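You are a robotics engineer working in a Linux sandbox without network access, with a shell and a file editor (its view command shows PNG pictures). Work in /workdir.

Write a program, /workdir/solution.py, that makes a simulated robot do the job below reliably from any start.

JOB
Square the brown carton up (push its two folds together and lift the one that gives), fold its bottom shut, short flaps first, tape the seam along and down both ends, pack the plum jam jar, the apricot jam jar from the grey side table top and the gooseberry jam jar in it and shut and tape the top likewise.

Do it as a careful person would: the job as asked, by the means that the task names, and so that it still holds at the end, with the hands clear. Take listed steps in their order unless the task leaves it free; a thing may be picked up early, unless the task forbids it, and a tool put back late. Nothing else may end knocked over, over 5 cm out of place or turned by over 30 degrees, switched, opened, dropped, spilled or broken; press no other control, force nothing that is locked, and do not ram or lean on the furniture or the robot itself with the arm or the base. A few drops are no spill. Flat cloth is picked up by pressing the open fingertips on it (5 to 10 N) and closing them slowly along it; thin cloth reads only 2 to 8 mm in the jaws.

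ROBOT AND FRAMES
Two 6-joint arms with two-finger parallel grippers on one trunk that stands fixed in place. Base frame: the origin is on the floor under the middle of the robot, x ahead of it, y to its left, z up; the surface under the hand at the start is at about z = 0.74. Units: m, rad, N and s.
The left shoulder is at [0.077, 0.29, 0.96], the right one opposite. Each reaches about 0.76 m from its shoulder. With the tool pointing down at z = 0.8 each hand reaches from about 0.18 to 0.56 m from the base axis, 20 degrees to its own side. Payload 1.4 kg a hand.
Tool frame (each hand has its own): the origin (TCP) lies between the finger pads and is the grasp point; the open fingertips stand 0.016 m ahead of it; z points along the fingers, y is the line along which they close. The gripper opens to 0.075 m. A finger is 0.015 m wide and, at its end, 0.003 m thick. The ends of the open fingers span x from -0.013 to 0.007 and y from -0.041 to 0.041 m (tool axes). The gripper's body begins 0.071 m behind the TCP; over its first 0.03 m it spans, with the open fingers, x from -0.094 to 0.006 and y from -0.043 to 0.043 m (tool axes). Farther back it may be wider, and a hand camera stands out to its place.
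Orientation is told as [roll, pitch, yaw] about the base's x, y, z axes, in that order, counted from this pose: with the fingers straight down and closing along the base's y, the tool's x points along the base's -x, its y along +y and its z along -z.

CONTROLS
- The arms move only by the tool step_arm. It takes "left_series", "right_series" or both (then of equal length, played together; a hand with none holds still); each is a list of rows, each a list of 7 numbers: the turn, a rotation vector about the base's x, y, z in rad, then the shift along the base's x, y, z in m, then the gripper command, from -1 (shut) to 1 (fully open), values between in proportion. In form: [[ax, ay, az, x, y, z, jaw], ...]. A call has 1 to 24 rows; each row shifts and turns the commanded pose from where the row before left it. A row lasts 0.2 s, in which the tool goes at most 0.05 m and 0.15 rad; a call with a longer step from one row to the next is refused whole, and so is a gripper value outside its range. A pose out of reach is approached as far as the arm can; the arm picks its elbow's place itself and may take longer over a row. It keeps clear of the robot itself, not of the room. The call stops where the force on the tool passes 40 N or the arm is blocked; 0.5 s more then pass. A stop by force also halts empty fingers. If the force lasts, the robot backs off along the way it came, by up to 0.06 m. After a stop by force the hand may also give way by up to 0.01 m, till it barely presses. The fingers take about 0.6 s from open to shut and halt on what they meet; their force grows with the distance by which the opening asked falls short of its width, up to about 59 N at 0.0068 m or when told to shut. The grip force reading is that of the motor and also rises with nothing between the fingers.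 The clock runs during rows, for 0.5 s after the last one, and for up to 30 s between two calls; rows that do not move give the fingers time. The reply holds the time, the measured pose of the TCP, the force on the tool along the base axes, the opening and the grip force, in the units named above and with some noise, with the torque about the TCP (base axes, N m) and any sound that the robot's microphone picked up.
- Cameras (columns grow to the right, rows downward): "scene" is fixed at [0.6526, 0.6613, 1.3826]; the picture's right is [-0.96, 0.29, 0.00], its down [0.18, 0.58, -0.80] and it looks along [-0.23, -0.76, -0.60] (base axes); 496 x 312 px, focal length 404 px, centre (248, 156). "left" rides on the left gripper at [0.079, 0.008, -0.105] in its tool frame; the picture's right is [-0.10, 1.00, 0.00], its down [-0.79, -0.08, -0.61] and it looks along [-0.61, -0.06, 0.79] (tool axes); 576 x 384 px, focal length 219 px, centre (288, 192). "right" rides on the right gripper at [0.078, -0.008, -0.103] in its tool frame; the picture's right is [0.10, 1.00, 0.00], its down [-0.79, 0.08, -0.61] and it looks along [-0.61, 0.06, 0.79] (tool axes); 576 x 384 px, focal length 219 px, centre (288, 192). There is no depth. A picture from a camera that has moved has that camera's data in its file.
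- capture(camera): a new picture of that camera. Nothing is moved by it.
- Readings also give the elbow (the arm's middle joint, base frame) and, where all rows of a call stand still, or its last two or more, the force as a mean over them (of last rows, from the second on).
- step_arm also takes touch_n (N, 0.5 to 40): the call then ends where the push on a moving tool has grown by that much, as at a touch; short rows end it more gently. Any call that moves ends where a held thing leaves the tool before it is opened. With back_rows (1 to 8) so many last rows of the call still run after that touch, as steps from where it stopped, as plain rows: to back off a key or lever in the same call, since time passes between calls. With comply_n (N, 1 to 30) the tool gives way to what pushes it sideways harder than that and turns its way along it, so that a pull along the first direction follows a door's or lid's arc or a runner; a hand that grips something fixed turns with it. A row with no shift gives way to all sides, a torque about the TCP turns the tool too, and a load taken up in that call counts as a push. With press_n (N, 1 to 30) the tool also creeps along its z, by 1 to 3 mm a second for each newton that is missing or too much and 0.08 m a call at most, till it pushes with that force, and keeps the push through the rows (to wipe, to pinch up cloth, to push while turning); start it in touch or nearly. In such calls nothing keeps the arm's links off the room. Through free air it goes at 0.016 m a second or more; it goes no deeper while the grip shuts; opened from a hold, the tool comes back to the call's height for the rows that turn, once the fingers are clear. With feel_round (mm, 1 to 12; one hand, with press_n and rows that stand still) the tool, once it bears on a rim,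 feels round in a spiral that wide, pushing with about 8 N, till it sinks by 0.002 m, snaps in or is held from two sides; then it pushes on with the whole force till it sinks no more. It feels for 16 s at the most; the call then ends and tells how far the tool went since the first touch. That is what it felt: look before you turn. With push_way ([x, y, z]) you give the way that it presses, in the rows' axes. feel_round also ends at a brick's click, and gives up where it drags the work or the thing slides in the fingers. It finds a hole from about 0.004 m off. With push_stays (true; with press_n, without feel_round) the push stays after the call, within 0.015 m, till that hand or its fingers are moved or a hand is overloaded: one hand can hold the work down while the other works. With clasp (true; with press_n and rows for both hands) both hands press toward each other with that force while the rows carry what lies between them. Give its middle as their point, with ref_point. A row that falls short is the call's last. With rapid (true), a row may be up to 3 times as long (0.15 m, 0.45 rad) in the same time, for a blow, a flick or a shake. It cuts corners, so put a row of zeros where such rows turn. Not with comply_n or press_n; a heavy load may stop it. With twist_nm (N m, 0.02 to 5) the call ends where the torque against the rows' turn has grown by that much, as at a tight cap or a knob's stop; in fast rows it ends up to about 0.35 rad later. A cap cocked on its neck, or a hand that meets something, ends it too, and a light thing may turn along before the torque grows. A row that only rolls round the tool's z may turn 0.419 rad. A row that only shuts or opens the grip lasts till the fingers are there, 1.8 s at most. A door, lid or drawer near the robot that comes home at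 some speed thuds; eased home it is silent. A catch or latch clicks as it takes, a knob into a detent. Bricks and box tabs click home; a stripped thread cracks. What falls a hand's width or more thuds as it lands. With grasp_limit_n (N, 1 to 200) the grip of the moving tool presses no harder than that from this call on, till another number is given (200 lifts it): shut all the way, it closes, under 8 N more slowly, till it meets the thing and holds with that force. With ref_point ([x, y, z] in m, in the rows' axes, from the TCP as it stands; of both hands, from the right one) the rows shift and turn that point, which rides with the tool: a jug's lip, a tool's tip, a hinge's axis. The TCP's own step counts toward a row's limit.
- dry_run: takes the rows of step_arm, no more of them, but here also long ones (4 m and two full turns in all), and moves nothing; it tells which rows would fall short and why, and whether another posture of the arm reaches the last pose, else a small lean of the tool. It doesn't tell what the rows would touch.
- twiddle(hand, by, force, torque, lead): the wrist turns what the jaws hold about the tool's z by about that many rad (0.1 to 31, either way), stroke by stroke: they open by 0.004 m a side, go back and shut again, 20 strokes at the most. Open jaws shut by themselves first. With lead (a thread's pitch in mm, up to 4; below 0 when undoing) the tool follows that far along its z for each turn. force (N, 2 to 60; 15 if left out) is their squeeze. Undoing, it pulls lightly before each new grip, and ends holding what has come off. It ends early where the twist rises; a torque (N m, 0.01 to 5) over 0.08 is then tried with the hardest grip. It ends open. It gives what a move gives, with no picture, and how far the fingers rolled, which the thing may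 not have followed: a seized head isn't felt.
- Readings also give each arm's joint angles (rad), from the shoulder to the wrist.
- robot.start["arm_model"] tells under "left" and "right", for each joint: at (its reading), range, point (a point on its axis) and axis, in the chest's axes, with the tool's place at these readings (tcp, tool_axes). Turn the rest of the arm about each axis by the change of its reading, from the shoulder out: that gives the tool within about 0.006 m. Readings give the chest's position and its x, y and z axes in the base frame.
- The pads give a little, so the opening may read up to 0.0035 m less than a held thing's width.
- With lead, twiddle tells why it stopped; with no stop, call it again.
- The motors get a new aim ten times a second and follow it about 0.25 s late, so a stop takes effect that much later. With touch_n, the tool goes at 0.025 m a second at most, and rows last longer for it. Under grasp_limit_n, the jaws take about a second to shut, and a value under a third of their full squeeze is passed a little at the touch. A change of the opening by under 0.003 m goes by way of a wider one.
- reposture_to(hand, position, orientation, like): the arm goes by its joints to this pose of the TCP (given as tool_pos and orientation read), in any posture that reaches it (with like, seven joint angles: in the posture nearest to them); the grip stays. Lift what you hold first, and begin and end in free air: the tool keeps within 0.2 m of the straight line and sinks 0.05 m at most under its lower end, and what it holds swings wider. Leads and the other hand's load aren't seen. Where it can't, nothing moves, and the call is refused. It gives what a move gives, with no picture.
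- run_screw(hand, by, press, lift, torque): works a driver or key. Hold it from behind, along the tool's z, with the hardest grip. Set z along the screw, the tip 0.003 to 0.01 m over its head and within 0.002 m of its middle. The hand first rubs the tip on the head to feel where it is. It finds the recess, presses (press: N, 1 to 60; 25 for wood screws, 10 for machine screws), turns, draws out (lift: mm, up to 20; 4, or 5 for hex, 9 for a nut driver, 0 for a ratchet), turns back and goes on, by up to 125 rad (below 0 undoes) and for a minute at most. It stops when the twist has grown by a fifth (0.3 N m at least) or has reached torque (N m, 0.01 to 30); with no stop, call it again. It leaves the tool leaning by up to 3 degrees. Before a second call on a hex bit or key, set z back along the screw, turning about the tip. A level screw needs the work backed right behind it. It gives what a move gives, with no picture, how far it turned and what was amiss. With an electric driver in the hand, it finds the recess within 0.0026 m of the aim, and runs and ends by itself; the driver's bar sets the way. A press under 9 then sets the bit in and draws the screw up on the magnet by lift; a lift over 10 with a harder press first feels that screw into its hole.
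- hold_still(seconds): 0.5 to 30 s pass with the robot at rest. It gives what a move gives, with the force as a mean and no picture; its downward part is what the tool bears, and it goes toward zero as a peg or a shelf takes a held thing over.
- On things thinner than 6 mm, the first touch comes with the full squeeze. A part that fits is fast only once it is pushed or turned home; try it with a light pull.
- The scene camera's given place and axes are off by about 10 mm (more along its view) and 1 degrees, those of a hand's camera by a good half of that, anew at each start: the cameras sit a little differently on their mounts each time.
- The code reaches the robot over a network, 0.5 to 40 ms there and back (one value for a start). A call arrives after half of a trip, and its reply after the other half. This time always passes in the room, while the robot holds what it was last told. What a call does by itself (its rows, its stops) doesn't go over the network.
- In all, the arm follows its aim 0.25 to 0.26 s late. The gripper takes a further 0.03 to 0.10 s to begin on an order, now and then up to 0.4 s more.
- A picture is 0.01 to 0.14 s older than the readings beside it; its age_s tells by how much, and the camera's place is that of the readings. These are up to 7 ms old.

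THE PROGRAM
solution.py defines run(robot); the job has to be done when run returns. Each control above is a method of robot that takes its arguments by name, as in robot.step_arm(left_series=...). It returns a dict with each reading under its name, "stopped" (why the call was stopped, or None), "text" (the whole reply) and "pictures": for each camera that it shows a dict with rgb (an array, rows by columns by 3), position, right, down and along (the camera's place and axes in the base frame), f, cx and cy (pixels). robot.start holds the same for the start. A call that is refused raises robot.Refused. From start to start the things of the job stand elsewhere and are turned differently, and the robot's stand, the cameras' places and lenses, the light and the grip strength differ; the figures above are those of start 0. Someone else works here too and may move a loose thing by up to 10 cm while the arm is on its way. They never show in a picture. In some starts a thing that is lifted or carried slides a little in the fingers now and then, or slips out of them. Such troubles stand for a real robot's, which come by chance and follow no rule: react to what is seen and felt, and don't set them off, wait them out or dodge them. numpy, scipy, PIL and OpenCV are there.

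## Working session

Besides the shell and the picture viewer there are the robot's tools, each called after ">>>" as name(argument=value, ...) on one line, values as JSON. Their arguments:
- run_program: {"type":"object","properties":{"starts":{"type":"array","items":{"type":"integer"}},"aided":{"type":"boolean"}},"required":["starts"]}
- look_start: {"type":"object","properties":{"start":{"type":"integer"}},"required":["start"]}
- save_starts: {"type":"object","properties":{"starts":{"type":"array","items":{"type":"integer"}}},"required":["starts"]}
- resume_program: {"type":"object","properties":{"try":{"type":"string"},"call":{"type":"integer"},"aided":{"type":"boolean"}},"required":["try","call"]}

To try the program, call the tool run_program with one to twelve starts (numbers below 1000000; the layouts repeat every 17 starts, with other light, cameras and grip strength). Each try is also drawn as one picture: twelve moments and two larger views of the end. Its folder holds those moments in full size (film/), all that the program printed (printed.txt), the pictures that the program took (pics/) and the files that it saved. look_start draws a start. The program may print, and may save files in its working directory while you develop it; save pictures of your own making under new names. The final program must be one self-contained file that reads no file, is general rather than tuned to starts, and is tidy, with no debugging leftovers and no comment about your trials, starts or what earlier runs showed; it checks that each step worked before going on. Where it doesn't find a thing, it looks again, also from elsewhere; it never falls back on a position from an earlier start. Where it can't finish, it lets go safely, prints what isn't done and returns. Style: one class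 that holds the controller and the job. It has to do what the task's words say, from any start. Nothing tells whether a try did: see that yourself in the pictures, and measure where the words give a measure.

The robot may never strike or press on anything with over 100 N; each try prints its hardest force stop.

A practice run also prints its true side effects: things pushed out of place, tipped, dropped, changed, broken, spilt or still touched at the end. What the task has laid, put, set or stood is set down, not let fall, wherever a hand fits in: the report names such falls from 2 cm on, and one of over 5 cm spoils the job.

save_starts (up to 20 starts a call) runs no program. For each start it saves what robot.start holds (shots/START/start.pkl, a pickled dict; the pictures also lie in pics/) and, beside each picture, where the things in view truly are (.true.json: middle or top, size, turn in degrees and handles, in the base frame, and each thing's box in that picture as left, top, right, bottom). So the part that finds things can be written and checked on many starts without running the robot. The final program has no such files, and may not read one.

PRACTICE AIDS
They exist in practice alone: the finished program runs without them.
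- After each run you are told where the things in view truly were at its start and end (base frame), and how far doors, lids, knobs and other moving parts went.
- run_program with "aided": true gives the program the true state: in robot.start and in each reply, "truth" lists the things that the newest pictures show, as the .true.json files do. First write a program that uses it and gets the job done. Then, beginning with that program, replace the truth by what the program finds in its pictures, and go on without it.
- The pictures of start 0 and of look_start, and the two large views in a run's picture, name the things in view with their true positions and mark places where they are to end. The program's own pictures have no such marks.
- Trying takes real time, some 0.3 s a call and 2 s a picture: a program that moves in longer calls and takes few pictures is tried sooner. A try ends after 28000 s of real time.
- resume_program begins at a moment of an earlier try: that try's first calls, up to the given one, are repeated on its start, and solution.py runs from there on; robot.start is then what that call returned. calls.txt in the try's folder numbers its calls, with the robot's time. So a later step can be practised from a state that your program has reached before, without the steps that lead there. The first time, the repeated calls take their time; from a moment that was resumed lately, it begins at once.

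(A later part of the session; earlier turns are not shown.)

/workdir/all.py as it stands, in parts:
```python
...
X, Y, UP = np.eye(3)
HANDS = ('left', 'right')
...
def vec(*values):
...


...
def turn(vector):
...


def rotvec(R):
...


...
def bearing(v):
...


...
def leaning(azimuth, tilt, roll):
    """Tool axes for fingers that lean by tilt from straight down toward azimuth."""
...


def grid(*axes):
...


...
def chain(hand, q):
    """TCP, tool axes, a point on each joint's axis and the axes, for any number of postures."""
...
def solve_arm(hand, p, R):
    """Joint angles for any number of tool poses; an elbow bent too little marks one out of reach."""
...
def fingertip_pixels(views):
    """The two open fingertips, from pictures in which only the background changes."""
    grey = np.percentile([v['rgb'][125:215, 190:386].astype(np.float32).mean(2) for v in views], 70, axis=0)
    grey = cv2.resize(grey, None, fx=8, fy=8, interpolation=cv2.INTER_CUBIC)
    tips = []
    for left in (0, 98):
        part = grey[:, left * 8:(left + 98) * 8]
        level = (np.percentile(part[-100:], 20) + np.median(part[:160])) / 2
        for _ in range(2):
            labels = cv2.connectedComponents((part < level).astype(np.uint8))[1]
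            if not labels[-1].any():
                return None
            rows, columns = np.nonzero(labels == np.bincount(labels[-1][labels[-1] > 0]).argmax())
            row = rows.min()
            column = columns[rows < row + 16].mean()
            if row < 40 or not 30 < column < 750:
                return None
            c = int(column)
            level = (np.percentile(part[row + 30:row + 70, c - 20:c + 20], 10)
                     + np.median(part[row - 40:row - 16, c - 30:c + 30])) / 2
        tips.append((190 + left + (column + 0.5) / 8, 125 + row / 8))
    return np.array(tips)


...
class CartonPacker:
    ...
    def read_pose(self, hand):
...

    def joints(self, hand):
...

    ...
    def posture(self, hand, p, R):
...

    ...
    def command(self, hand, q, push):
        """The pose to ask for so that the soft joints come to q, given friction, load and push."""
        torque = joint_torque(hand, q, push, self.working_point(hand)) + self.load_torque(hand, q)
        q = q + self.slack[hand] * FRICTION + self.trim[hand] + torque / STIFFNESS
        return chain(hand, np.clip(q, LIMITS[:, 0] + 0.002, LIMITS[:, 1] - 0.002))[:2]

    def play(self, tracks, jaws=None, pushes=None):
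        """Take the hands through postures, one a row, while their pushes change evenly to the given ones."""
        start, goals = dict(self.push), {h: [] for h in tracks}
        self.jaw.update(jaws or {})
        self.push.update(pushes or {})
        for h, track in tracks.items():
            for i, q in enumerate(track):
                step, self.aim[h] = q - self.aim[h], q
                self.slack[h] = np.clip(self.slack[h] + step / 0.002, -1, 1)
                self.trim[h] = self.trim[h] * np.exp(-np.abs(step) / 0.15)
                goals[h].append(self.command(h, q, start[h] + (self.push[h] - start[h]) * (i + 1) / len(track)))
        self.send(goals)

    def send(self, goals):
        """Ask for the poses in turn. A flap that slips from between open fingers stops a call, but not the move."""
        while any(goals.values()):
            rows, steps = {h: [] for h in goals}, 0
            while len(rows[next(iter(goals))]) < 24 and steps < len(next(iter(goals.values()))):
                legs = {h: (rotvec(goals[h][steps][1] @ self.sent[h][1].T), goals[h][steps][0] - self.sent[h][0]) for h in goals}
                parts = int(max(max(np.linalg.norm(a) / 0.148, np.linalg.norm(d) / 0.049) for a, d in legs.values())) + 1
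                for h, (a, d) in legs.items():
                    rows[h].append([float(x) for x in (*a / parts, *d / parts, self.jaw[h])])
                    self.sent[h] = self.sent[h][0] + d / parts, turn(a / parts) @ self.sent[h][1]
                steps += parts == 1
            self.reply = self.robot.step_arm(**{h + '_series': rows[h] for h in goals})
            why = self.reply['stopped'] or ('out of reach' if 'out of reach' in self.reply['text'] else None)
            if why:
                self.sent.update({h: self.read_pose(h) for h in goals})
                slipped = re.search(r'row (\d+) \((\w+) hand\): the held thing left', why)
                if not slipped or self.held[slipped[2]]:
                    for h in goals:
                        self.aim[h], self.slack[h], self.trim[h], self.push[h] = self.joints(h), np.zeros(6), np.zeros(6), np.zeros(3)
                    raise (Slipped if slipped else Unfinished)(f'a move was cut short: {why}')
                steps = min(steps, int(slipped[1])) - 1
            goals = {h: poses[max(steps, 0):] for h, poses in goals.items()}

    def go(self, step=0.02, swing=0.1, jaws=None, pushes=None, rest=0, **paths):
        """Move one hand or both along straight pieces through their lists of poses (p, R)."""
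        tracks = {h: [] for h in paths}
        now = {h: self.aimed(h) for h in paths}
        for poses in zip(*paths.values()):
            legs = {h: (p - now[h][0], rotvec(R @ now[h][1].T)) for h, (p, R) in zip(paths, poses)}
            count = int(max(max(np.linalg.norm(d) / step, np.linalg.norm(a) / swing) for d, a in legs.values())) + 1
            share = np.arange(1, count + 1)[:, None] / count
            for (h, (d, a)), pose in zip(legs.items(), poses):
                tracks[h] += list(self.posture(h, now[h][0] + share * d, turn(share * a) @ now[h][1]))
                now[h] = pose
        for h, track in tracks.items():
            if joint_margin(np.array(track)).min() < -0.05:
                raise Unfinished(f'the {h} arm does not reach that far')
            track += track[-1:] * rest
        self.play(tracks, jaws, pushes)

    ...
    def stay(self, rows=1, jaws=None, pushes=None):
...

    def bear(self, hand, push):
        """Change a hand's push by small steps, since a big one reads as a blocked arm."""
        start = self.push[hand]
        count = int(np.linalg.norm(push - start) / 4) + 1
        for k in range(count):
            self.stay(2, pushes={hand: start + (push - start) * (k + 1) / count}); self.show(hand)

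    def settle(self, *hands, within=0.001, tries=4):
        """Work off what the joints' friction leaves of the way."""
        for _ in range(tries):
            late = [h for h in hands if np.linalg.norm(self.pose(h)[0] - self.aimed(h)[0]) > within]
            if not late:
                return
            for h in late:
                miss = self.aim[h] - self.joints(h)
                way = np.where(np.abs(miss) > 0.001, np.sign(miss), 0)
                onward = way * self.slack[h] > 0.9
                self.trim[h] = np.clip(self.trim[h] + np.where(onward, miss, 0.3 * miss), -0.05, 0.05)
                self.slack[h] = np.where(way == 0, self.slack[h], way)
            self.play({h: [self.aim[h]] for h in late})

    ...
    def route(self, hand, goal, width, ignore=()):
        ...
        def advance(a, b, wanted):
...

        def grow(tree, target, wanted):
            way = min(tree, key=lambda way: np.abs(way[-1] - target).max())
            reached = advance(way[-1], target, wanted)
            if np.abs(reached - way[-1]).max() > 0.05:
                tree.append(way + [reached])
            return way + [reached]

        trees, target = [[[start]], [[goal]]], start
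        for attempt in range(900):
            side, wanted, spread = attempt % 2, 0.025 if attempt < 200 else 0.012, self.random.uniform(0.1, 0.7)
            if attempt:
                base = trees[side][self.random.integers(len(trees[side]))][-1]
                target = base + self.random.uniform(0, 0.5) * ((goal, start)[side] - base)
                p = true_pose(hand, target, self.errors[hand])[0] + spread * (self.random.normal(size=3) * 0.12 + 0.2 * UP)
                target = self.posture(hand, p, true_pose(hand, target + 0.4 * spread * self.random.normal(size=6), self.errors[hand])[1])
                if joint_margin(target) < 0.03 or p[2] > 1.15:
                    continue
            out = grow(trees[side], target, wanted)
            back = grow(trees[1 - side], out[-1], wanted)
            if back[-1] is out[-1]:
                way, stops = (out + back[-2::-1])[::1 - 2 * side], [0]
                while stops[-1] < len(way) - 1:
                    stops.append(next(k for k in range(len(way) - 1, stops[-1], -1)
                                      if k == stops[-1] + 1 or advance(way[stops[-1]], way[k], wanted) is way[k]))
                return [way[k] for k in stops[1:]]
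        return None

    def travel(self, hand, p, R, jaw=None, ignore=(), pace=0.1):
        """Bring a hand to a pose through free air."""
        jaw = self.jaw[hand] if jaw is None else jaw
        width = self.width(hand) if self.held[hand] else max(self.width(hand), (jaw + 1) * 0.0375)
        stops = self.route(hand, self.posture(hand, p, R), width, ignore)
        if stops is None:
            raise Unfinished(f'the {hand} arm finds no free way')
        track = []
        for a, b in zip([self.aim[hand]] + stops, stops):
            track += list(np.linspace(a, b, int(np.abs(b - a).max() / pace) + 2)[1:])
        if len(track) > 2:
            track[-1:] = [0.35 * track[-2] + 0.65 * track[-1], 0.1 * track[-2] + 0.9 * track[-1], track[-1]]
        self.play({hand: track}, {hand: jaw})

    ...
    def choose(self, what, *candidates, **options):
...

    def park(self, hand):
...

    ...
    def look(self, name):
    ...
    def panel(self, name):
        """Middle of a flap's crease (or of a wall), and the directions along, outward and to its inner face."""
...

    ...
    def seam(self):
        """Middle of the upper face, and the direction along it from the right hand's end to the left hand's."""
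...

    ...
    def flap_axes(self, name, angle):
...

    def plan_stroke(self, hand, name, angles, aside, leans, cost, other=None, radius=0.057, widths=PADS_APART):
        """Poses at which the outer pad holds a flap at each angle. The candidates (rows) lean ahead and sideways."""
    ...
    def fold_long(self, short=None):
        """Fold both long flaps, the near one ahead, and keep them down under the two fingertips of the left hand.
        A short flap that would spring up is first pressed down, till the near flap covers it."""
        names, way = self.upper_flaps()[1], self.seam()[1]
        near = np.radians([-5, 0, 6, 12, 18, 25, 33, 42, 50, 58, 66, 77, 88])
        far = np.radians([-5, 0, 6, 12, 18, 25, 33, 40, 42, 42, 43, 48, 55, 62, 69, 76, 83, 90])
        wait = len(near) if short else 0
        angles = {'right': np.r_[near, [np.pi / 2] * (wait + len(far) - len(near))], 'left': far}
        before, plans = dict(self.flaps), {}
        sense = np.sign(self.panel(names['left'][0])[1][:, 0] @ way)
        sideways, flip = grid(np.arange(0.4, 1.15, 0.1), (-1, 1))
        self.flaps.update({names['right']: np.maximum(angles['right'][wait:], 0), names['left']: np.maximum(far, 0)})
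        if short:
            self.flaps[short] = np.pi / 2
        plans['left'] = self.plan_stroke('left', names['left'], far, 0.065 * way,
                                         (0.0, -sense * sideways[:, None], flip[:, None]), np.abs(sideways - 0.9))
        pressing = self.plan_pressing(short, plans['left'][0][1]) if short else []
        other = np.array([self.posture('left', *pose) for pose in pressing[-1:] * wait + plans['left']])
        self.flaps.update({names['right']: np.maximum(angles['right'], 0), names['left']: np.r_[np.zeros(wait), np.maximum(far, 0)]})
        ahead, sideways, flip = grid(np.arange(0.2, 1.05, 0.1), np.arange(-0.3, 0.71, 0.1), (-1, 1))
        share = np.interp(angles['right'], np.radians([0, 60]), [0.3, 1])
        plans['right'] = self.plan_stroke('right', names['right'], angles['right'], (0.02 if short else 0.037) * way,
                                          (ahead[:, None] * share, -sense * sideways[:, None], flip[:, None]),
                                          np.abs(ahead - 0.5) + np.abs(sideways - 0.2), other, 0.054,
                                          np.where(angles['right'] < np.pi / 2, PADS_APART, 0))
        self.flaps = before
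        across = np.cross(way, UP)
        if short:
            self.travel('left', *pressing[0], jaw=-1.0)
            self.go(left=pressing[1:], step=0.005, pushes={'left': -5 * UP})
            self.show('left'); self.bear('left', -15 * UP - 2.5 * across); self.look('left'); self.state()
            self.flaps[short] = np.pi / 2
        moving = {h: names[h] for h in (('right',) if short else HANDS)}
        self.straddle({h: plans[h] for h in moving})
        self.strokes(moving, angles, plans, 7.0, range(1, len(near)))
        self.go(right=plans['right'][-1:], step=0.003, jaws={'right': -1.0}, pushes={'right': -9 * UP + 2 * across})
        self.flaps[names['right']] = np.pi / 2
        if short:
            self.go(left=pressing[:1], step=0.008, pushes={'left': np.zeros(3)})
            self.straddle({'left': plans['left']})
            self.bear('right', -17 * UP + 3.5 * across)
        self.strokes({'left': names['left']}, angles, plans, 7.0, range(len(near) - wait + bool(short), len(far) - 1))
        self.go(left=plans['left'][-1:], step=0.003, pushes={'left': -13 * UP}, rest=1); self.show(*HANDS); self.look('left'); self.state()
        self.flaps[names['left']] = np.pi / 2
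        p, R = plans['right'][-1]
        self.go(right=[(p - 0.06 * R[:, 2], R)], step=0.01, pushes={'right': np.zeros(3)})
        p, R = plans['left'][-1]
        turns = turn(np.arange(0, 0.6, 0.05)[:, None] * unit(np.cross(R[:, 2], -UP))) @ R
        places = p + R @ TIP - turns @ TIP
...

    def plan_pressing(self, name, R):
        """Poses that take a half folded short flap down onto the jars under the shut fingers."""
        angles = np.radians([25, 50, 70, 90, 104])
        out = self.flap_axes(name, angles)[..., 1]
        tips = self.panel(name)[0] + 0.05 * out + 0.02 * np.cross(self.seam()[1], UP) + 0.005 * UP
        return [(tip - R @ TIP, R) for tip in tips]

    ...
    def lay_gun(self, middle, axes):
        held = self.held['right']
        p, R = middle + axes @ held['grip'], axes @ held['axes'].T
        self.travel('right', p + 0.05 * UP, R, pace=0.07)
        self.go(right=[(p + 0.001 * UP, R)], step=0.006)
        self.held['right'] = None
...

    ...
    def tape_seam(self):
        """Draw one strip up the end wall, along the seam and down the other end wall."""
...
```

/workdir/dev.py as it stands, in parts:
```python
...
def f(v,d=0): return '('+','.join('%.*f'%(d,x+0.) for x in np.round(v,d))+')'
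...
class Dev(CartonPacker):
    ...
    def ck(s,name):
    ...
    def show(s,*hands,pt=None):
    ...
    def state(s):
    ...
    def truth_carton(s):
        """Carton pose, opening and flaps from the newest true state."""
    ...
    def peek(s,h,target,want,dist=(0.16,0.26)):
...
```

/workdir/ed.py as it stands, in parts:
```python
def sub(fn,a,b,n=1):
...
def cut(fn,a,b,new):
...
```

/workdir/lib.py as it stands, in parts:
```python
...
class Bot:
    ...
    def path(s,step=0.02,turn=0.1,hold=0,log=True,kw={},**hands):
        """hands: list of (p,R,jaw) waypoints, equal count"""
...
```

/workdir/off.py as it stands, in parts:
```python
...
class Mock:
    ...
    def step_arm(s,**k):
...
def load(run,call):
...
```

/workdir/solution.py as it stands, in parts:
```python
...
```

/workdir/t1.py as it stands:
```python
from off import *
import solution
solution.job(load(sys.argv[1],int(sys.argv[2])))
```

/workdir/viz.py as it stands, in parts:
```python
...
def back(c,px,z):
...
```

```bash
cd /workdir && cat ed.py && cat > /tmp/e1.py <<'EOF'
from ed import *
sub('c',"""        q = q + self.slack[hand] * FRICTION + self.trim[hand] + torque / STIFFNESS
        return chain""","""        q, give = q + self.slack[hand] * FRICTION + self.trim[hand], torque / STIFFNESS
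        p, R = chain(hand, np.array([q, q + give]))[:2]
        q = q + give / max(1, np.linalg.norm(p[1] - p[0]) / 0.092, np.linalg.norm(rotvec(R[1] @ R[0].T)) / 0.3)
        return chain""")
cut('c',"    def bear(self","    def settle(","")
sub('e',"self.show('left'); self.bear('left', -15 * UP - 2.5 * across); self.look('left'); self.state()","self.stay(4, pushes={'left': -15 * UP - 2.5 * across}); self.show('left'); self.look('left'); self.state()")
sub('e',"self.bear('right', -17 * UP + 3.5 * across)","self.stay(3, pushes={'right': -17 * UP + 3.5 * across})")
sub('e',"self.plan_pressing(short, plans['left'][0][1])","self.plan_pressing(short)")
cut('e',"    def plan_pressing(",None,'''    def plan_pressing(self, name):
        """Poses that take a half folded short flap down onto the jars under the shut fingers."""
        way, angles = self.seam()[1], np.radians([25, 50, 70, 90, 104])
        tips = self.panel(name)[0] + 0.05 * self.flap_axes(name, angles)[..., 1] + 0.02 * np.cross(way, UP) + 0.005 * UP
        askew, tilt, roll = grid(np.arange(-0.3, 0.91, 0.15), np.arange(0.3, 0.9, 0.1), np.arange(-3, 3) * np.pi / 6)
        R = leaning(bearing(-way) + askew, tilt, roll)[:, None]
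        p = tips - R @ TIP
        i = self.choose(f'the {" ".join(name)} flap', 'left', p, R, 2 * np.abs(tilt - 0.45) + 0.3 * np.abs(askew - 0.3), tips=False, ignore=['arm'])
        print('press',askew[i],tilt[i],roll[i])
        return [(place, R[i, 0]) for place in p[i]]
''')
EOF
cp /tmp/e1.py . && python3 e1.py && python3 t1.py 062 564
```

```text
def sub(fn,a,b,n=1):
    fn=fn if '.' in fn else __import__('glob').glob('/workdir/src/%s_*'%fn)[0]
    s=open(fn).read(); assert s.count(a)>=1,(fn,a); open(fn,'w').write(s.replace(a,b) if n==0 else s.replace(a,b,n))
def cut(fn,a,b,new):
    fn=fn if '.' in fn else __import__('glob').glob('/workdir/src/%s_*'%fn)[0]
    s=open(fn).read(); i=s.index(a); j=len(s) if b is None else s.index(b,i+1); open(fn,'w').write(s[:i]+new+s[j:])
stroke left ('back', 'top') (0.0,-0.8,-1.0)Traceback (most recent call last):
  File "/workdir/t1.py", line 3, in <module>
    solution.job(load(sys.argv[1],int(sys.argv[2])))
    ~~~~~~~~~~~~^^^^^^^^^^^^^^^^^^^^^^^^^^^^^^^^^^^^
  File "/workdir/solution.py", line 5, in job
    s.fold_long(short['left']); s.ck('long')
    ~~~~~~~~~~~^^^^^^^^^^^^^^^
  File "/workdir/all.py", line 1044, in fold_long
    pressing = self.plan_pressing(short) if short else []
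               ~~~~~~~~~~~~~~~~~~^^^^^^^
  File "/workdir/all.py", line 1087, in plan_pressing
    i = self.choose(f'the {" ".join(name)} flap', 'left', p, R, 2 * np.abs(tilt - 0.45) + 0.3 * np.abs(askew - 0.3), tips=False, ignore=['arm'])
  File "/workdir/dev.py", line 35, in choose
    sc,i=s.best(hand,p,R,cost,width,enough,**o)
         ~~~~~~^^^^^^^^^^^^^^^^^^^^^^^^^^^^^^^^
  File "/workdir/all.py", line 615, in best
    room = self.room(hand, q[batch], width=width, **options).min(1)
           ~~~~~~~~~^^^^^^^^^^^^^^^^^^^^^^^^^^^^^^^^^^^^^^^^
  File "/workdir/all.py", line 548, in room
    return np.minimum.reduce(list(self.gaps(hand, q, **options).values()))
                                  ~~~~~~~~~^^^^^^^^^^^^^^^^^^^^
  File "/workdir/all.py", line 539, in gaps
    room['carton'] = self.carton_distance(P)
                     ~~~~~~~~~~~~~~~~~~~~^^^
  File "/workdir/all.py", line 525, in carton_distance
    return np.minimum.reduce([box_distance((Q - origin) @ axes, low, high)
                                           ~~~~~~~~~~~~~^~~~~~
ValueError: operands could not be broadcast together with remapped shapes [original->remapped]: (100,5,35,3)->(100,5,newaxis,newaxis) (18,3,3)->(18,newaxis,newaxis)  and requested shape (35,3)
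```

```bash
cd /workdir && cat > e1.py <<'EOF'
from ed import *
sub('e',"""        self.flaps.update({names['right']: np.maximum(angles['right'][wait:], 0), names['left']: np.maximum(far, 0)})
        if short:
            self.flaps[short] = np.pi / 2
""","""        if short:
            self.flaps[short] = np.radians(104)
        pressing = self.plan_pressing(short) if short else []
        self.flaps.update({names['right']: np.maximum(angles['right'][wait:], 0), names['left']: np.maximum(far, 0)})
""")
sub('e',"""        pressing = self.plan_pressing(short) if short else []
        other =""","""        other =""")
EOF
python3 e1.py && python3 t1.py 062 564
```

```text
press 0.3 0.4 0.5235987755982988
stroke left ('back', 'top') (0.0,-0.8,-1.0)
  no choice right feasible per column [102 104 106 109 113 115 119 121 125 130 132 133 134 134 134 134 134 134 134 134 134 134 134 134 134 134 134 134 134 134 134] all 102 of 198
   best room {'carton': '(12,8,12,15,18,19,23,25,24,23,20,16,11,-1,-1,-1,-1,-1,-1,-1,-1,-1,-1,-1,-1,-1,-1,-1,-1,-1,-1)', 'arm': '(6,4,3,1,0,-1,-1,-3,-3,-2,1,7,12,91,87,83,79,75,71,66,62,61,61,60,58,55,53,52,51,52,54)'}Traceback (most recent call last):
  File "/workdir/t1.py", line 3, in <module>
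    solution.job(load(sys.argv[1],int(sys.argv[2])))
    ~~~~~~~~~~~~^^^^^^^^^^^^^^^^^^^^^^^^^^^^^^^^^^^^
  File "/workdir/solution.py", line 5, in job
    s.fold_long(short['left']); s.ck('long')
    ~~~~~~~~~~~^^^^^^^^^^^^^^^
  File "/workdir/all.py", line 1049, in fold_long
    plans['right'] = self.plan_stroke('right', names['right'], angles['right'], (0.02 if short else 0.037) * way,
                     ~~~~~~~~~~~~~~~~^^^^^^^^^^^^^^^^^^^^^^^^^^^^^^^^^^^^^^^^^^^^^^^^^^^^^^^^^^^^^^^^^^^^^^^^^^^^
                                      (ahead[:, None] * share, -sense * sideways[:, None], flip[:, None]),
                                      ^^^^^^^^^^^^^^^^^^^^^^^^^^^^^^^^^^^^^^^^^^^^^^^^^^^^^^^^^^^^^^^^^^^^
                                      np.abs(ahead - 0.5) + np.abs(sideways - 0.2), other, 0.054,
                                      ^^^^^^^^^^^^^^^^^^^^^^^^^^^^^^^^^^^^^^^^^^^^^^^^^^^^^^^^^^^
                                      np.where(angles['right'] < np.pi / 2, PADS_APART, 0))
                                      ^^^^^^^^^^^^^^^^^^^^^^^^^^^^^^^^^^^^^^^^^^^^^^^^^^^^^
  File "/workdir/all.py", line 935, in plan_stroke
    i = self.choose(f'the {" ".join(name)} flap', hand, p, R, cost, PADS_APART, 0.006, tips=False, other=other,
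                    ignore=['arm'] if other is None else [])
  File "/workdir/dev.py", line 44, in choose
    raise Unfinished(what+' is out of reach')
dev.Unfinished: the front top flap is out of reach
```

```bash
cd /workdir && cat > e1.py <<'EOF'
from ed import *
cut('e',"        wait = len(near) if short else 0","        across = np.cross(way, UP)\n        if short:","""        wait = len(near) if short else 0
        angles = {'right': np.r_[near, [np.pi / 2] * (wait + len(far) - len(near))], 'left': far}
        if short:
            self.flaps[short] = np.radians(104)
        before, plans = dict(self.flaps), {}
        sense = np.sign(self.panel(names['left'][0])[1][:, 0] @ way)
        sideways, flip = grid(np.arange(0.4, 1.15, 0.1), (-1, 1))
        self.flaps.update({names['right']: np.maximum(angles['right'][wait:], 0), names['left']: np.maximum(far, 0)})
        plans['left'] = self.plan_stroke('left', names['left'], far, 0.065 * way,
                                         (0.0, -sense * sideways[:, None], flip[:, None]), np.abs(sideways - 0.9))
        other = np.array([self.aim['left']] * wait + [self.posture('left', *pose) for pose in plans['left']])
        self.flaps.update({names['right']: np.maximum(angles['right'], 0), names['left']: np.r_[np.zeros(wait), np.maximum(far, 0)]})
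        ahead, sideways, flip = grid(np.arange(0.2, 1.05, 0.1), np.arange(-0.3, 0.71, 0.1), (-1, 1))
        share = np.interp(angles['right'], np.radians([0, 60]), [0.3, 1])
        plans['right'] = self.plan_stroke('right', names['right'], angles['right'], (0.01 if short else 0.037) * way,
                                          (ahead[:, None] * share, -sense * sideways[:, None], flip[:, None]),
                                          np.abs(ahead - 0.5) + np.abs(sideways - (0.4 if short else 0.2)), other, 0.054,
                                          np.where(angles['right'] < np.pi / 2, PADS_APART, 0))
        if short:
            self.flaps.update({names['right']: np.maximum(near, 0) * (near < 0.9), names['left']: 0.0})
            pressing = self.plan_pressing(short, np.array([self.posture('right', *pose) for pose in plans['right'][:wait]]))
        self.flaps = before
""")
sub('e',"""            self.travel('left', *pressing[0], jaw=-1.0)
""","""            self.flaps[short] = np.radians(56)
            self.travel('left', *pressing[0], jaw=-1.0)
""")
cut('e',"    def plan_pressing(",None,'''    def plan_pressing(self, name, other):
        """Poses that take a half folded short flap down onto the jars under the shut fingers, clear of the other hand."""
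        way, angles = self.seam()[1], np.radians([25, 50, 70, 90, 104])
        tips = self.panel(name)[0] + 0.05 * self.flap_axes(name, angles)[..., 1] + 0.02 * np.cross(way, UP) + 0.005 * UP
        askew, tilt, roll = grid(np.arange(-0.3, 0.91, 0.15), np.arange(0.3, 0.9, 0.1), np.arange(-3, 3) * np.pi / 6)
        R = leaning(bearing(-way) + askew, tilt, roll)[:, None]
        p = tips[np.minimum(np.arange(len(other)) + 2, 4)] - R @ TIP
        i = self.choose(f'the {" ".join(name)} flap', 'left', p, R, 2 * np.abs(tilt - 0.45) + 0.3 * np.abs(askew - 0.3),
                        enough=0.012, tips=False, other=other)
        print('press',askew[i],tilt[i],roll[i])
        return [(tip - R[i, 0] @ TIP, R[i, 0]) for tip in tips]
''')
EOF
python3 e1.py && python3 t1.py 062 564
```

```text
stroke left ('back', 'top') (0.0,-0.8,-1.0)
stroke right ('front', 'top') (0.5,-0.2,1.0)
press 0.45 0.5 -0.5235987755982988
steep 0.4485807388098922
steady (0.300,1.100,-1.571,0.075,0.083)
```

>>> resume_program(try="062", call=564, aided=true)

```text
refused: try: one of 053_start2, 054_start2, 055_start0, 056_start2, 057_start2, 058_start2, 059_start2, 060_start2, 061_start2, 062_start2, 063_start2, 064_start2
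```

>>> resume_program(try="062_start2", call=564, aided=true)

```text
start 2: the program crashed; ended at 1116 s after 86 calls; force stops 0; side effects: jam carton back top is still touched; jam carton front top is still touched; jam tape gun is still touched; picture: runs/065_start2/film.png
truly, at the start (base frame, m): plum jam jar middle [0.383, 0.275, 0.771], turned 109.0 degrees; brown carton inside top [0.395, 0.121, 0.813], turned -103.0 degrees; apricot jam jar middle [0.593, 0.385, 0.771], turned 123.0 degrees; gooseberry jam jar middle [0.34, 0.402, 0.771], turned 23.0 degrees; brown carton back bottom flap middle [0.323, -0.006, 0.751], turned to 0.0 degrees (shut 90.0, open 0.0); brown carton right bottom flap middle [0.32, -0.036, 0.744], turned to -0.0 degrees (shut 90.0, open 0.0); brown carton back wall middle [0.404, -0.025, 0.751], turned to 178.0 degrees (shut 90.0, open 0.0); brown carton right wall middle [0.398, -0.055, 0.744], turned to 2.0 degrees (shut 90.0, open 0.0); brown carton front bottom flap middle [0.355, 0.13, 0.742], turned to 0.0 degrees (shut 90.0, open 0.0); brown carton left bottom flap middle [0.365, 0.158, 0.748], turned to 0.0 degrees (shut 90.0, open 0.0); brown carton back top flap middle [0.486, -0.044, 0.751], turned to 0.0 degrees (shut 90.0, open 0.0); brown carton right top flap middle [0.475, -0.073, 0.744], turned to -0.0 degrees (shut 90.0, open 0.0); brown carton left wall middle [0.443, 0.14, 0.748], turned to 2.0 degrees (shut 90.0, open 0.0); brown carton front top flap middle [0.518, 0.092, 0.742], turned to 0.0 degrees (shut 90.0, open 0.0); brown carton left top flap middle [0.521, 0.122, 0.748], turned to 0.0 degrees (shut 90.0, open 0.0); red tape gun middle [0.439, -0.239, 0.769], turned 8.0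 degrees
truly, at the end (base frame, m): brown carton middle [0.441, -0.134, 0.79], turned 152.0 degrees; gooseberry jam jar middle [0.341, 0.404, 0.771], turned 26.0 degrees; brown carton right top flap middle [0.415, -0.037, 0.834], turned to 89.4 degrees (shut 90.0, open 0.0); red tape gun middle [0.596, -0.184, 1.051], turned -31.0 degrees; brown carton right wall middle [0.383, -0.021, 0.79], turned to 88.1 degrees (shut 90.0, open 0.0); brown carton back top flap middle [0.488, -0.036, 0.843], turned to 82.2 degrees (shut 90.0, open 0.0); brown carton front top flap middle [0.458, -0.102, 0.841], turned to 85.3 degrees (shut 90.0, open 0.0); brown carton back wall middle [0.505, -0.005, 0.79], turned to 91.9 degrees (shut 90.0, open 0.0); brown carton left top flap middle [0.531, -0.102, 0.834], turned to 90.3 degrees (shut 90.0, open 0.0); brown carton left wall middle [0.563, -0.118, 0.79], turned to 88.1 degrees (shut 90.0, open 0.0); carton leaflet middle [0.683, 0.099, 0.873], turned -85.0 degrees
truly, parts that move: brown carton back bottom flap turns from 90 (shut) to 0 (open) degrees: 0 at the start, 0 to 0 on the way, 0 at the end; brown carton right bottom flap turns from 90 (shut) to 0 (open) degrees: -0 at the start, -0 to 89.7 on the way, 89.7 at the end; brown carton back wall turns from 90 (shut) to 0 (open) degrees: 178 at the start, 91.9 to 178 on the way, 91.9 at the end; brown carton right wall turns from 90 (shut) to 0 (open) degrees: 2 at the start, 2 to 88.1 on the way, 88.1 at the end; brown carton front bottom flap turns from 90 (shut) to 0 (open) degrees: 0 at the start, 0 to 90 on the way, 90 at the end; brown carton left bottom flap turns from 90 (shut) to 0 (open) degrees: 0 at the start, 0 to 90.5 on the way, 90.4 at the end; brown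 carton back top flap turns from 90 (shut) to 0 (open) degrees: 0 at the start, -10.7 to 89.9 on the way, 82.2 at the end; brown carton right top flap turns from 90 (shut) to 0 (open) degrees: -0 at the start, -0 to 112.3 on the way, 89.4 at the end
,31.2,87.6) e(-3.9,-5.7,-8.0) r2 F(-1.0,-12.7,-1.4) w0.0
     bt:-5 fb:90 lb:90 lt:90 lw:88 rt:111 | F (0,0,0) 152.0 90 
     bt:-5 fb:90 ft:5 lb:90 lt:90 lw:88 rt:112 | F (0,0,0) 151.0 90 
     bt:-5 fb:90 ft:31 lb:90 lt:90 lw:88 rt:112 | F (0,0,0) 151.0 90 
     bt:-10 fb:90 ft:57 lt:90 lw:88 rt:112 | F (0,0,0) 151.0 90 
     bt:5 ft:90 lt:90 lw:88 rt:90 | F (0,0,0) 151.0 90 
     bt:35 ft:90 lt:90 lw:88 rt:90 | F (0,0,0) 152.0 90 
     bt:47 ft:90 lt:90 lw:88 rt:90 | F (0,0,0) 152.0 90 
     bt:74 ft:90 lt:90 lw:88 rt:90 | F (0,0,0) 152.0 90 
[633] |l tip(-78.0,54.1,84.0) e(-8.3,-1.6,8.0) r2 F(3.1,-14.6,-0.9) w25.5 |r tip(-9.9,45.7,55.8) e(0.2,-7.0,-0.2) r1 F(0.2,-14.0,2.0) w0.0
     bt:89 ft:90 lt:90 lw:88 rb:89 rt:90 | F (0,0,0) 152.0 90 
steep 0.4481475106133532
[637] |l tip(-75.5,52.0,84.7) e(-5.8,-3.7,8.8) r2 F(0.7,-13.5,-1.0) w25.5
     bt:89 ft:90 lt:90 lw:88 rt:90 | F (0,0,0) 152.0 90 
CK long call 640
     truth 8 res 0.9 moved (0,0,0) (-0.1,-0.2,0.2) open 88.1 fb:90 rb:89 bb:90 rt:90 lb:90 bt:89 ft:90 lt:90
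CK ready call 649
steady (0.300,1.100,-1.571,0.075,0.083)
   [650] STOP stopped in row 24 (right hand): the arm was blocked; the commanded pose is now the measured one
      gaps right {} (0.11,0.18,2.10,-0.93,0.99,-0.19)
Traceback (most recent call last):
  File "solution.py", line 11, in run
    def run(robot): job(Dev(robot,'062',564))
                    ~~~^^^^^^^^^^^^^^^^^^^^^^
  File "solution.py", line 7, in job
    s.tape_seam(); s.look('left'); s.truth_carton(); s.ck('taped')
    ~~~~~~~~~~~^^
  File "/workdir/all.py", line 1170, in tape_seam
    self.travel('right', *pose(start - 0.02, -0.05, 97))
    ~~~~~~~~~~~^^^^^^^^^^^^^^^^^^^^^^^^^^^^^^^^^^^^^^^^^
  File "/workdir/all.py", line 601, in travel
    self.play({hand: track}, {hand: jaw})
    ~~~~~~~~~^^^^^^^^^^^^^^^^^^^^^^^^^^^^
  File "/workdir/all.py", line 443, in play
    self.send(goals)
    ~~~~~~~~~^^^^^^^
  File "/workdir/dev.py", line 30, in send
    try: super().send(goals)
         ~~~~~~~~~~~~^^^^^^^
  File "/workdir/all.py", line 464, in send
    raise (Slipped if slipped else Unfinished)(f'a move was cut short: {why}')
dev.Unfinished: a move was cut short: stopped in row 24 (right hand): the arm was blocked; the commanded pose is now the measured one
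```

View /workdir/runs/065_start2/film.png

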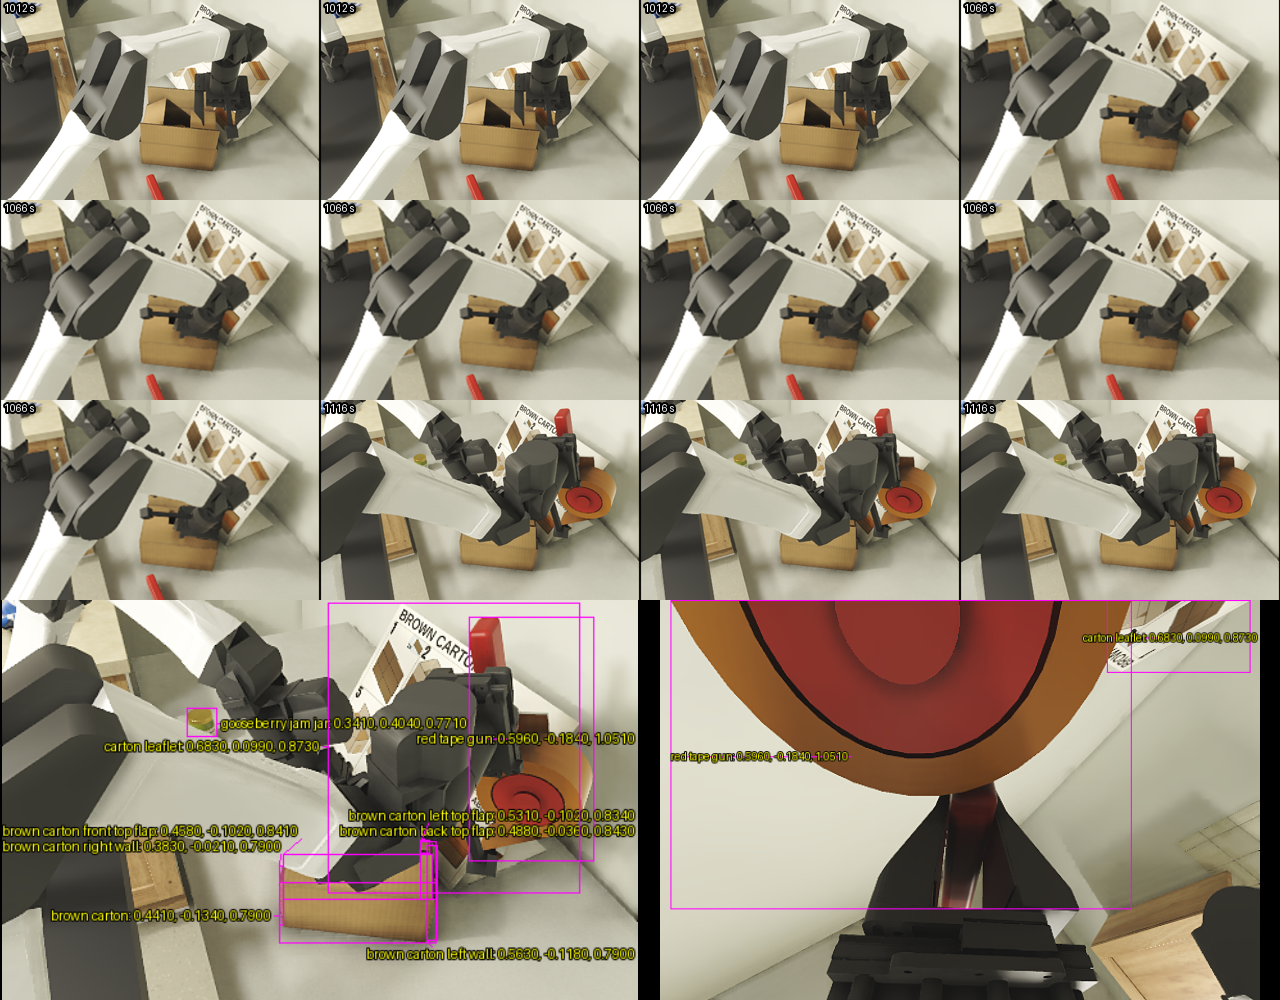

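```bash
cd /workdir && ls runs/065_start2 runs/065_start2/film; tail -5 runs/065_start2/calls.txt | cut -c1-600
```

```text
runs/065_start2:
calls.txt
ck_640_1092.8.pkl
ck_649_1109.4.pkl
film
film.png
log.txt
pics
printed.txt
solution.py

runs/065_start2/film:
00_1012s.png
01_1012s.png
02_1012s.png
03_1066s.png
04_1066s.png
05_1066s.png
06_1066s.png
07_1066s.png
08_1066s.png
09_1116s.png
10_1116s.png
11_1116s.png
646 1107.9 s step_arm
647 1108.6 s step_arm
648 1108.6 s capture
649 1109.4 s step_arm
650 1115.5 s step_arm
```

```bash
cd /workdir && cat > t2.py <<'EOF'
from off import *
s=load('065',649)
orig=s.robot._r.step_arm
def st(**k):
    p,R=s.robot._r.P['right']
    for i,row in enumerate(k.get('right_series',[])):
        p,R=p+row[3:6],turn(np.array(row[:3]))@R; print(i+1,f(p,3),f(solve_arm('right',p,R),2),'%.3f %.3f'%(np.linalg.norm(row[3:6]),np.linalg.norm(row[:3])))
    orig(**k); raise SystemExit
s.robot._r.step_arm=st
s.tape_seam()
EOF
python3 t2.py; cat runs/065_start2/log.txt | tail -3
```

```text
steady (0.300,1.100,-1.571,0.075,0.083)
1 (0.367,-0.256,0.849) (0.29,0.21,2.15,0.65,1.60,-1.19) 0.019 0.088
2 (0.372,-0.246,0.864) (0.31,0.17,2.13,0.66,1.59,-1.11) 0.019 0.088
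3 (0.377,-0.235,0.880) (0.32,0.13,2.10,0.66,1.58,-1.02) 0.020 0.088
4 (0.380,-0.224,0.896) (0.34,0.09,2.08,0.67,1.57,-0.94) 0.020 0.088
5 (0.382,-0.212,0.913) (0.36,0.06,2.05,0.67,1.55,-0.86) 0.020 0.088
6 (0.422,-0.207,0.911) (0.30,0.15,1.98,0.59,1.49,-0.85) 0.040 0.105
7 (0.461,-0.204,0.913) (0.25,0.23,1.90,0.51,1.42,-0.84) 0.039 0.102
8 (0.499,-0.205,0.915) (0.21,0.31,1.82,0.43,1.36,-0.83) 0.038 0.099
9 (0.537,-0.209,0.917) (0.16,0.39,1.74,0.36,1.29,-0.82) 0.038 0.096
10 (0.562,-0.204,0.938) (0.17,0.39,1.71,0.25,1.33,-0.77) 0.034 0.122
11 (0.585,-0.199,0.962) (0.18,0.39,1.69,0.15,1.36,-0.72) 0.034 0.124
12 (0.606,-0.195,0.989) (0.18,0.39,1.67,0.05,1.39,-0.67) 0.034 0.125
13 (0.624,-0.191,1.018) (0.19,0.39,1.64,-0.06,1.42,-0.62) 0.034 0.126
14 (0.639,-0.187,1.048) (0.20,0.39,1.62,-0.16,1.45,-0.57) 0.034 0.128
15 (0.650,-0.183,1.080) (0.21,0.40,1.60,-0.26,1.47,-0.52) 0.034 0.129
16 (0.658,-0.180,1.113) (0.21,0.40,1.58,-0.36,1.50,-0.47) 0.034 0.130
17 (0.663,-0.177,1.146) (0.22,0.40,1.55,-0.46,1.53,-0.41) 0.034 0.131
18 (0.665,-0.175,1.179) (0.23,0.40,1.53,-0.56,1.56,-0.36) 0.033 0.132
19 (0.649,-0.175,1.190) (0.20,0.35,1.62,-0.66,1.46,-0.34) 0.019 0.101
20 (0.633,-0.173,1.195) (0.18,0.30,1.71,-0.76,1.36,-0.32) 0.017 0.095
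21 (0.615,-0.171,1.200) (0.16,0.26,1.80,-0.86,1.26,-0.30) 0.019 0.092
22 (0.594,-0.169,1.202) (0.14,0.22,1.88,-0.95,1.17,-0.28) 0.021 0.090
23 (0.572,-0.168,1.203) (0.12,0.17,1.97,-1.05,1.08,-0.26) 0.022 0.088
24 (0.548,-0.166,1.201) (0.10,0.13,2.06,-1.15,0.98,-0.24) 0.024 0.087
    14 l 69>73(0.1,0.9,5.7)
    15 l 76>81(-0.3,0.7,5.2)
    16 l 83>88(-0.3,0.9,4.7)
```

```bash
cd /workdir && cat > e1.py <<'EOF'
from ed import *
cut('c',"                way, stops = (out + back","        return None\n","""                way = (out + back[-2::-1])[::1 - 2 * side]
                for _ in range(4 if attempt else 0):
                    way = shorten(way, wanted)[::-1]
                return way[1:]
""")
sub('c',"""        trees, target = [[[start]], [[goal]]], start
""","""        def shorten(way, wanted):
            way = way[:1] + [q for a, b in zip(way, way[1:]) for q in np.linspace(a, b, int(np.abs(b - a).max() / 0.2) + 2)[1:]]
            stops = [0]
            while stops[-1] < len(way) - 1:
                stops.append(next(k for k in range(len(way) - 1, stops[-1], -1)
                                  if k == stops[-1] + 1 or advance(way[stops[-1]], way[k], wanted) is way[k]))
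            return [way[k] for k in stops]

        trees, target = [[[start]], [[goal]]], start
""")
sub('c',"p[2] > 1.15","p[2] > 1.1")
sub('c',"def travel(self, hand, p, R, jaw=None, ignore=(), pace=0.1):","def travel(self, hand, p, R, jaw=None, ignore=()):")
sub('c',"        track = []\n        for a, b in zip([self.aim","        track, pace = [], 0.07 if self.held[hand] else 0.1\n        for a, b in zip([self.aim")
sub('f',", pace=0.07","",0)
sub('g',", pace=0.07","",0)
EOF
python3 e1.py && time python3 t2.py
```

```text
steady (0.300,1.100,-1.571,0.075,0.083)
1 (0.365,-0.260,0.844) (0.28,0.22,2.16,0.65,1.60,-1.22) 0.013 0.059
2 (0.369,-0.253,0.854) (0.30,0.19,2.14,0.65,1.60,-1.16) 0.013 0.058
3 (0.372,-0.246,0.864) (0.31,0.17,2.13,0.66,1.59,-1.11) 0.013 0.058
4 (0.375,-0.238,0.875) (0.32,0.14,2.11,0.66,1.58,-1.05) 0.013 0.058
5 (0.378,-0.231,0.885) (0.33,0.12,2.09,0.66,1.57,-1.00) 0.013 0.059
6 (0.400,-0.224,0.892) (0.29,0.12,2.08,0.58,1.51,-0.95) 0.024 0.137
7 (0.420,-0.216,0.901) (0.26,0.12,2.06,0.51,1.44,-0.91) 0.023 0.124
8 (0.439,-0.210,0.913) (0.23,0.12,2.05,0.43,1.38,-0.86) 0.024 0.121
9 (0.458,-0.205,0.927) (0.21,0.12,2.03,0.36,1.31,-0.82) 0.024 0.117
10 (0.476,-0.201,0.943) (0.18,0.11,2.01,0.29,1.24,-0.77) 0.024 0.112
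11 (0.493,-0.199,0.961) (0.15,0.11,2.00,0.21,1.18,-0.73) 0.025 0.108
12 (0.508,-0.198,0.980) (0.12,0.11,1.98,0.14,1.11,-0.68) 0.025 0.103
13 (0.521,-0.199,1.001) (0.09,0.11,1.96,0.07,1.05,-0.64) 0.025 0.097
14 (0.532,-0.201,1.022) (0.06,0.11,1.95,0.00,0.99,-0.59) 0.024 0.092
15 (0.541,-0.204,1.044) (0.03,0.11,1.93,-0.07,0.92,-0.55) 0.024 0.087
16 (0.547,-0.208,1.066) (0.00,0.11,1.92,-0.14,0.86,-0.50) 0.023 0.081
17 (0.552,-0.213,1.087) (-0.03,0.11,1.90,-0.21,0.80,-0.45) 0.022 0.076
18 (0.554,-0.218,1.108) (-0.06,0.11,1.89,-0.28,0.74,-0.41) 0.022 0.071
19 (0.554,-0.224,1.128) (-0.09,0.11,1.87,-0.35,0.68,-0.36) 0.021 0.066
20 (0.567,-0.215,1.117) (-0.07,0.18,1.84,-0.41,0.66,-0.31) 0.020 0.054
21 (0.578,-0.208,1.109) (-0.07,0.25,1.81,-0.47,0.64,-0.26) 0.015 0.045
22 (0.588,-0.201,1.101) (-0.06,0.31,1.78,-0.53,0.62,-0.21) 0.015 0.045
23 (0.598,-0.194,1.091) (-0.05,0.37,1.75,-0.59,0.60,-0.15) 0.015 0.045
24 (0.606,-0.187,1.081) (-0.04,0.44,1.72,-0.64,0.58,-0.10) 0.015 0.044
real	0m1.079s
user	0m1.143s
sys	0m0.112s
```

```bash
cd /workdir && cat > e1.py <<'EOF'
from ed import *
cut('c',"    def play(self","    def go(self",'''    def play(self, tracks, jaws=None, pushes=None):
        """Take the hands through postures, one a row, while their pushes change evenly to the given ones."""
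        start, goals, count = dict(self.push), {h: [] for h in HANDS}, max(map(len, tracks.values()))
        self.jaw.update(jaws or {})
        self.push.update(pushes or {})
        for h in HANDS:
            for i, q in enumerate(tracks.get(h, [self.aim[h]] * count)):
                step, self.aim[h] = q - self.aim[h], q
                self.slack[h] = np.clip(self.slack[h] + step / 0.002, -1, 1)
                self.trim[h] = self.trim[h] * np.exp(-np.abs(step) / 0.15)
                goals[h].append(self.command(h, q, start[h] + (self.push[h] - start[h]) * (i + 1) / count))
        try:
            self.send(goals)
        except Unfinished:
            for h in tracks:
                self.aim[h], self.slack[h], self.trim[h], self.push[h] = self.joints(h), np.zeros(6), np.zeros(6), np.zeros(3)
            raise

    def send(self, goals):
        """Ask for the poses in turn. A flap that slips from between open fingers stops a call, but not the move."""
        while goals['left']:
            rows, steps = {h: [] for h in HANDS}, 0
            while len(rows['left']) < 24 and steps < len(goals['left']):
                legs = {h: (rotvec(goals[h][steps][1] @ self.sent[h][1].T), goals[h][steps][0] - self.sent[h][0]) for h in HANDS}
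                parts = int(max(max(np.linalg.norm(a) / 0.148, np.linalg.norm(d) / 0.049) for a, d in legs.values())) + 1
                for h, (a, d) in legs.items():
                    rows[h].append([float(x) for x in (*a / parts, *d / parts, self.jaw[h])])
                    self.sent[h] = self.sent[h][0] + d / parts, turn(a / parts) @ self.sent[h][1]
                steps += parts == 1
            self.reply = self.robot.step_arm(left_series=rows['left'], right_series=rows['right'])
            why = self.reply['stopped'] or ('out of reach' if 'out of reach' in self.reply['text'] else None)
            if why:
                self.sent = {h: self.read_pose(h) for h in HANDS}
                slipped = re.search(r'row (\\d+) \\((\\w+) hand\\): the held thing left', why)
                if not slipped or self.held[slipped[2]]:
                    raise (Slipped if slipped else Unfinished)(f'a move was cut short: {why}')
                steps = min(steps, int(slipped[1])) - 1
            goals = {h: poses[max(steps, 0):] for h, poses in goals.items()}

''')
EOF
python3 e1.py && cat > solution.py <<'EOF'
import sys; sys.path.insert(0,'/workdir')
from dev import *
def job(s):
    s.tape_seam(); s.look('left'); s.truth_carton(); s.ck('taped')
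    s.lay_gun(vec(0.36,-0.315,0.769),turn(-np.pi/2*UP)); s.park('right'); top,way=s.seam(); ac=np.cross(way,UP)
    s.peek('left',top+0.07*way,way*0.7+0.7*UP,(0.15,0.22)); s.park('left')
    s.peek('right',top-0.09*way,-way*0.7+0.5*UP-0.4*ac,(0.15,0.22)); s.look('scene'); s.truth_carton(); s.ck('seen')
def run(robot): job(Dev(robot,'065',649))
EOF
python3 t1.py 065 649
```

```text
steady (0.300,1.100,-1.571,0.075,0.083)
```

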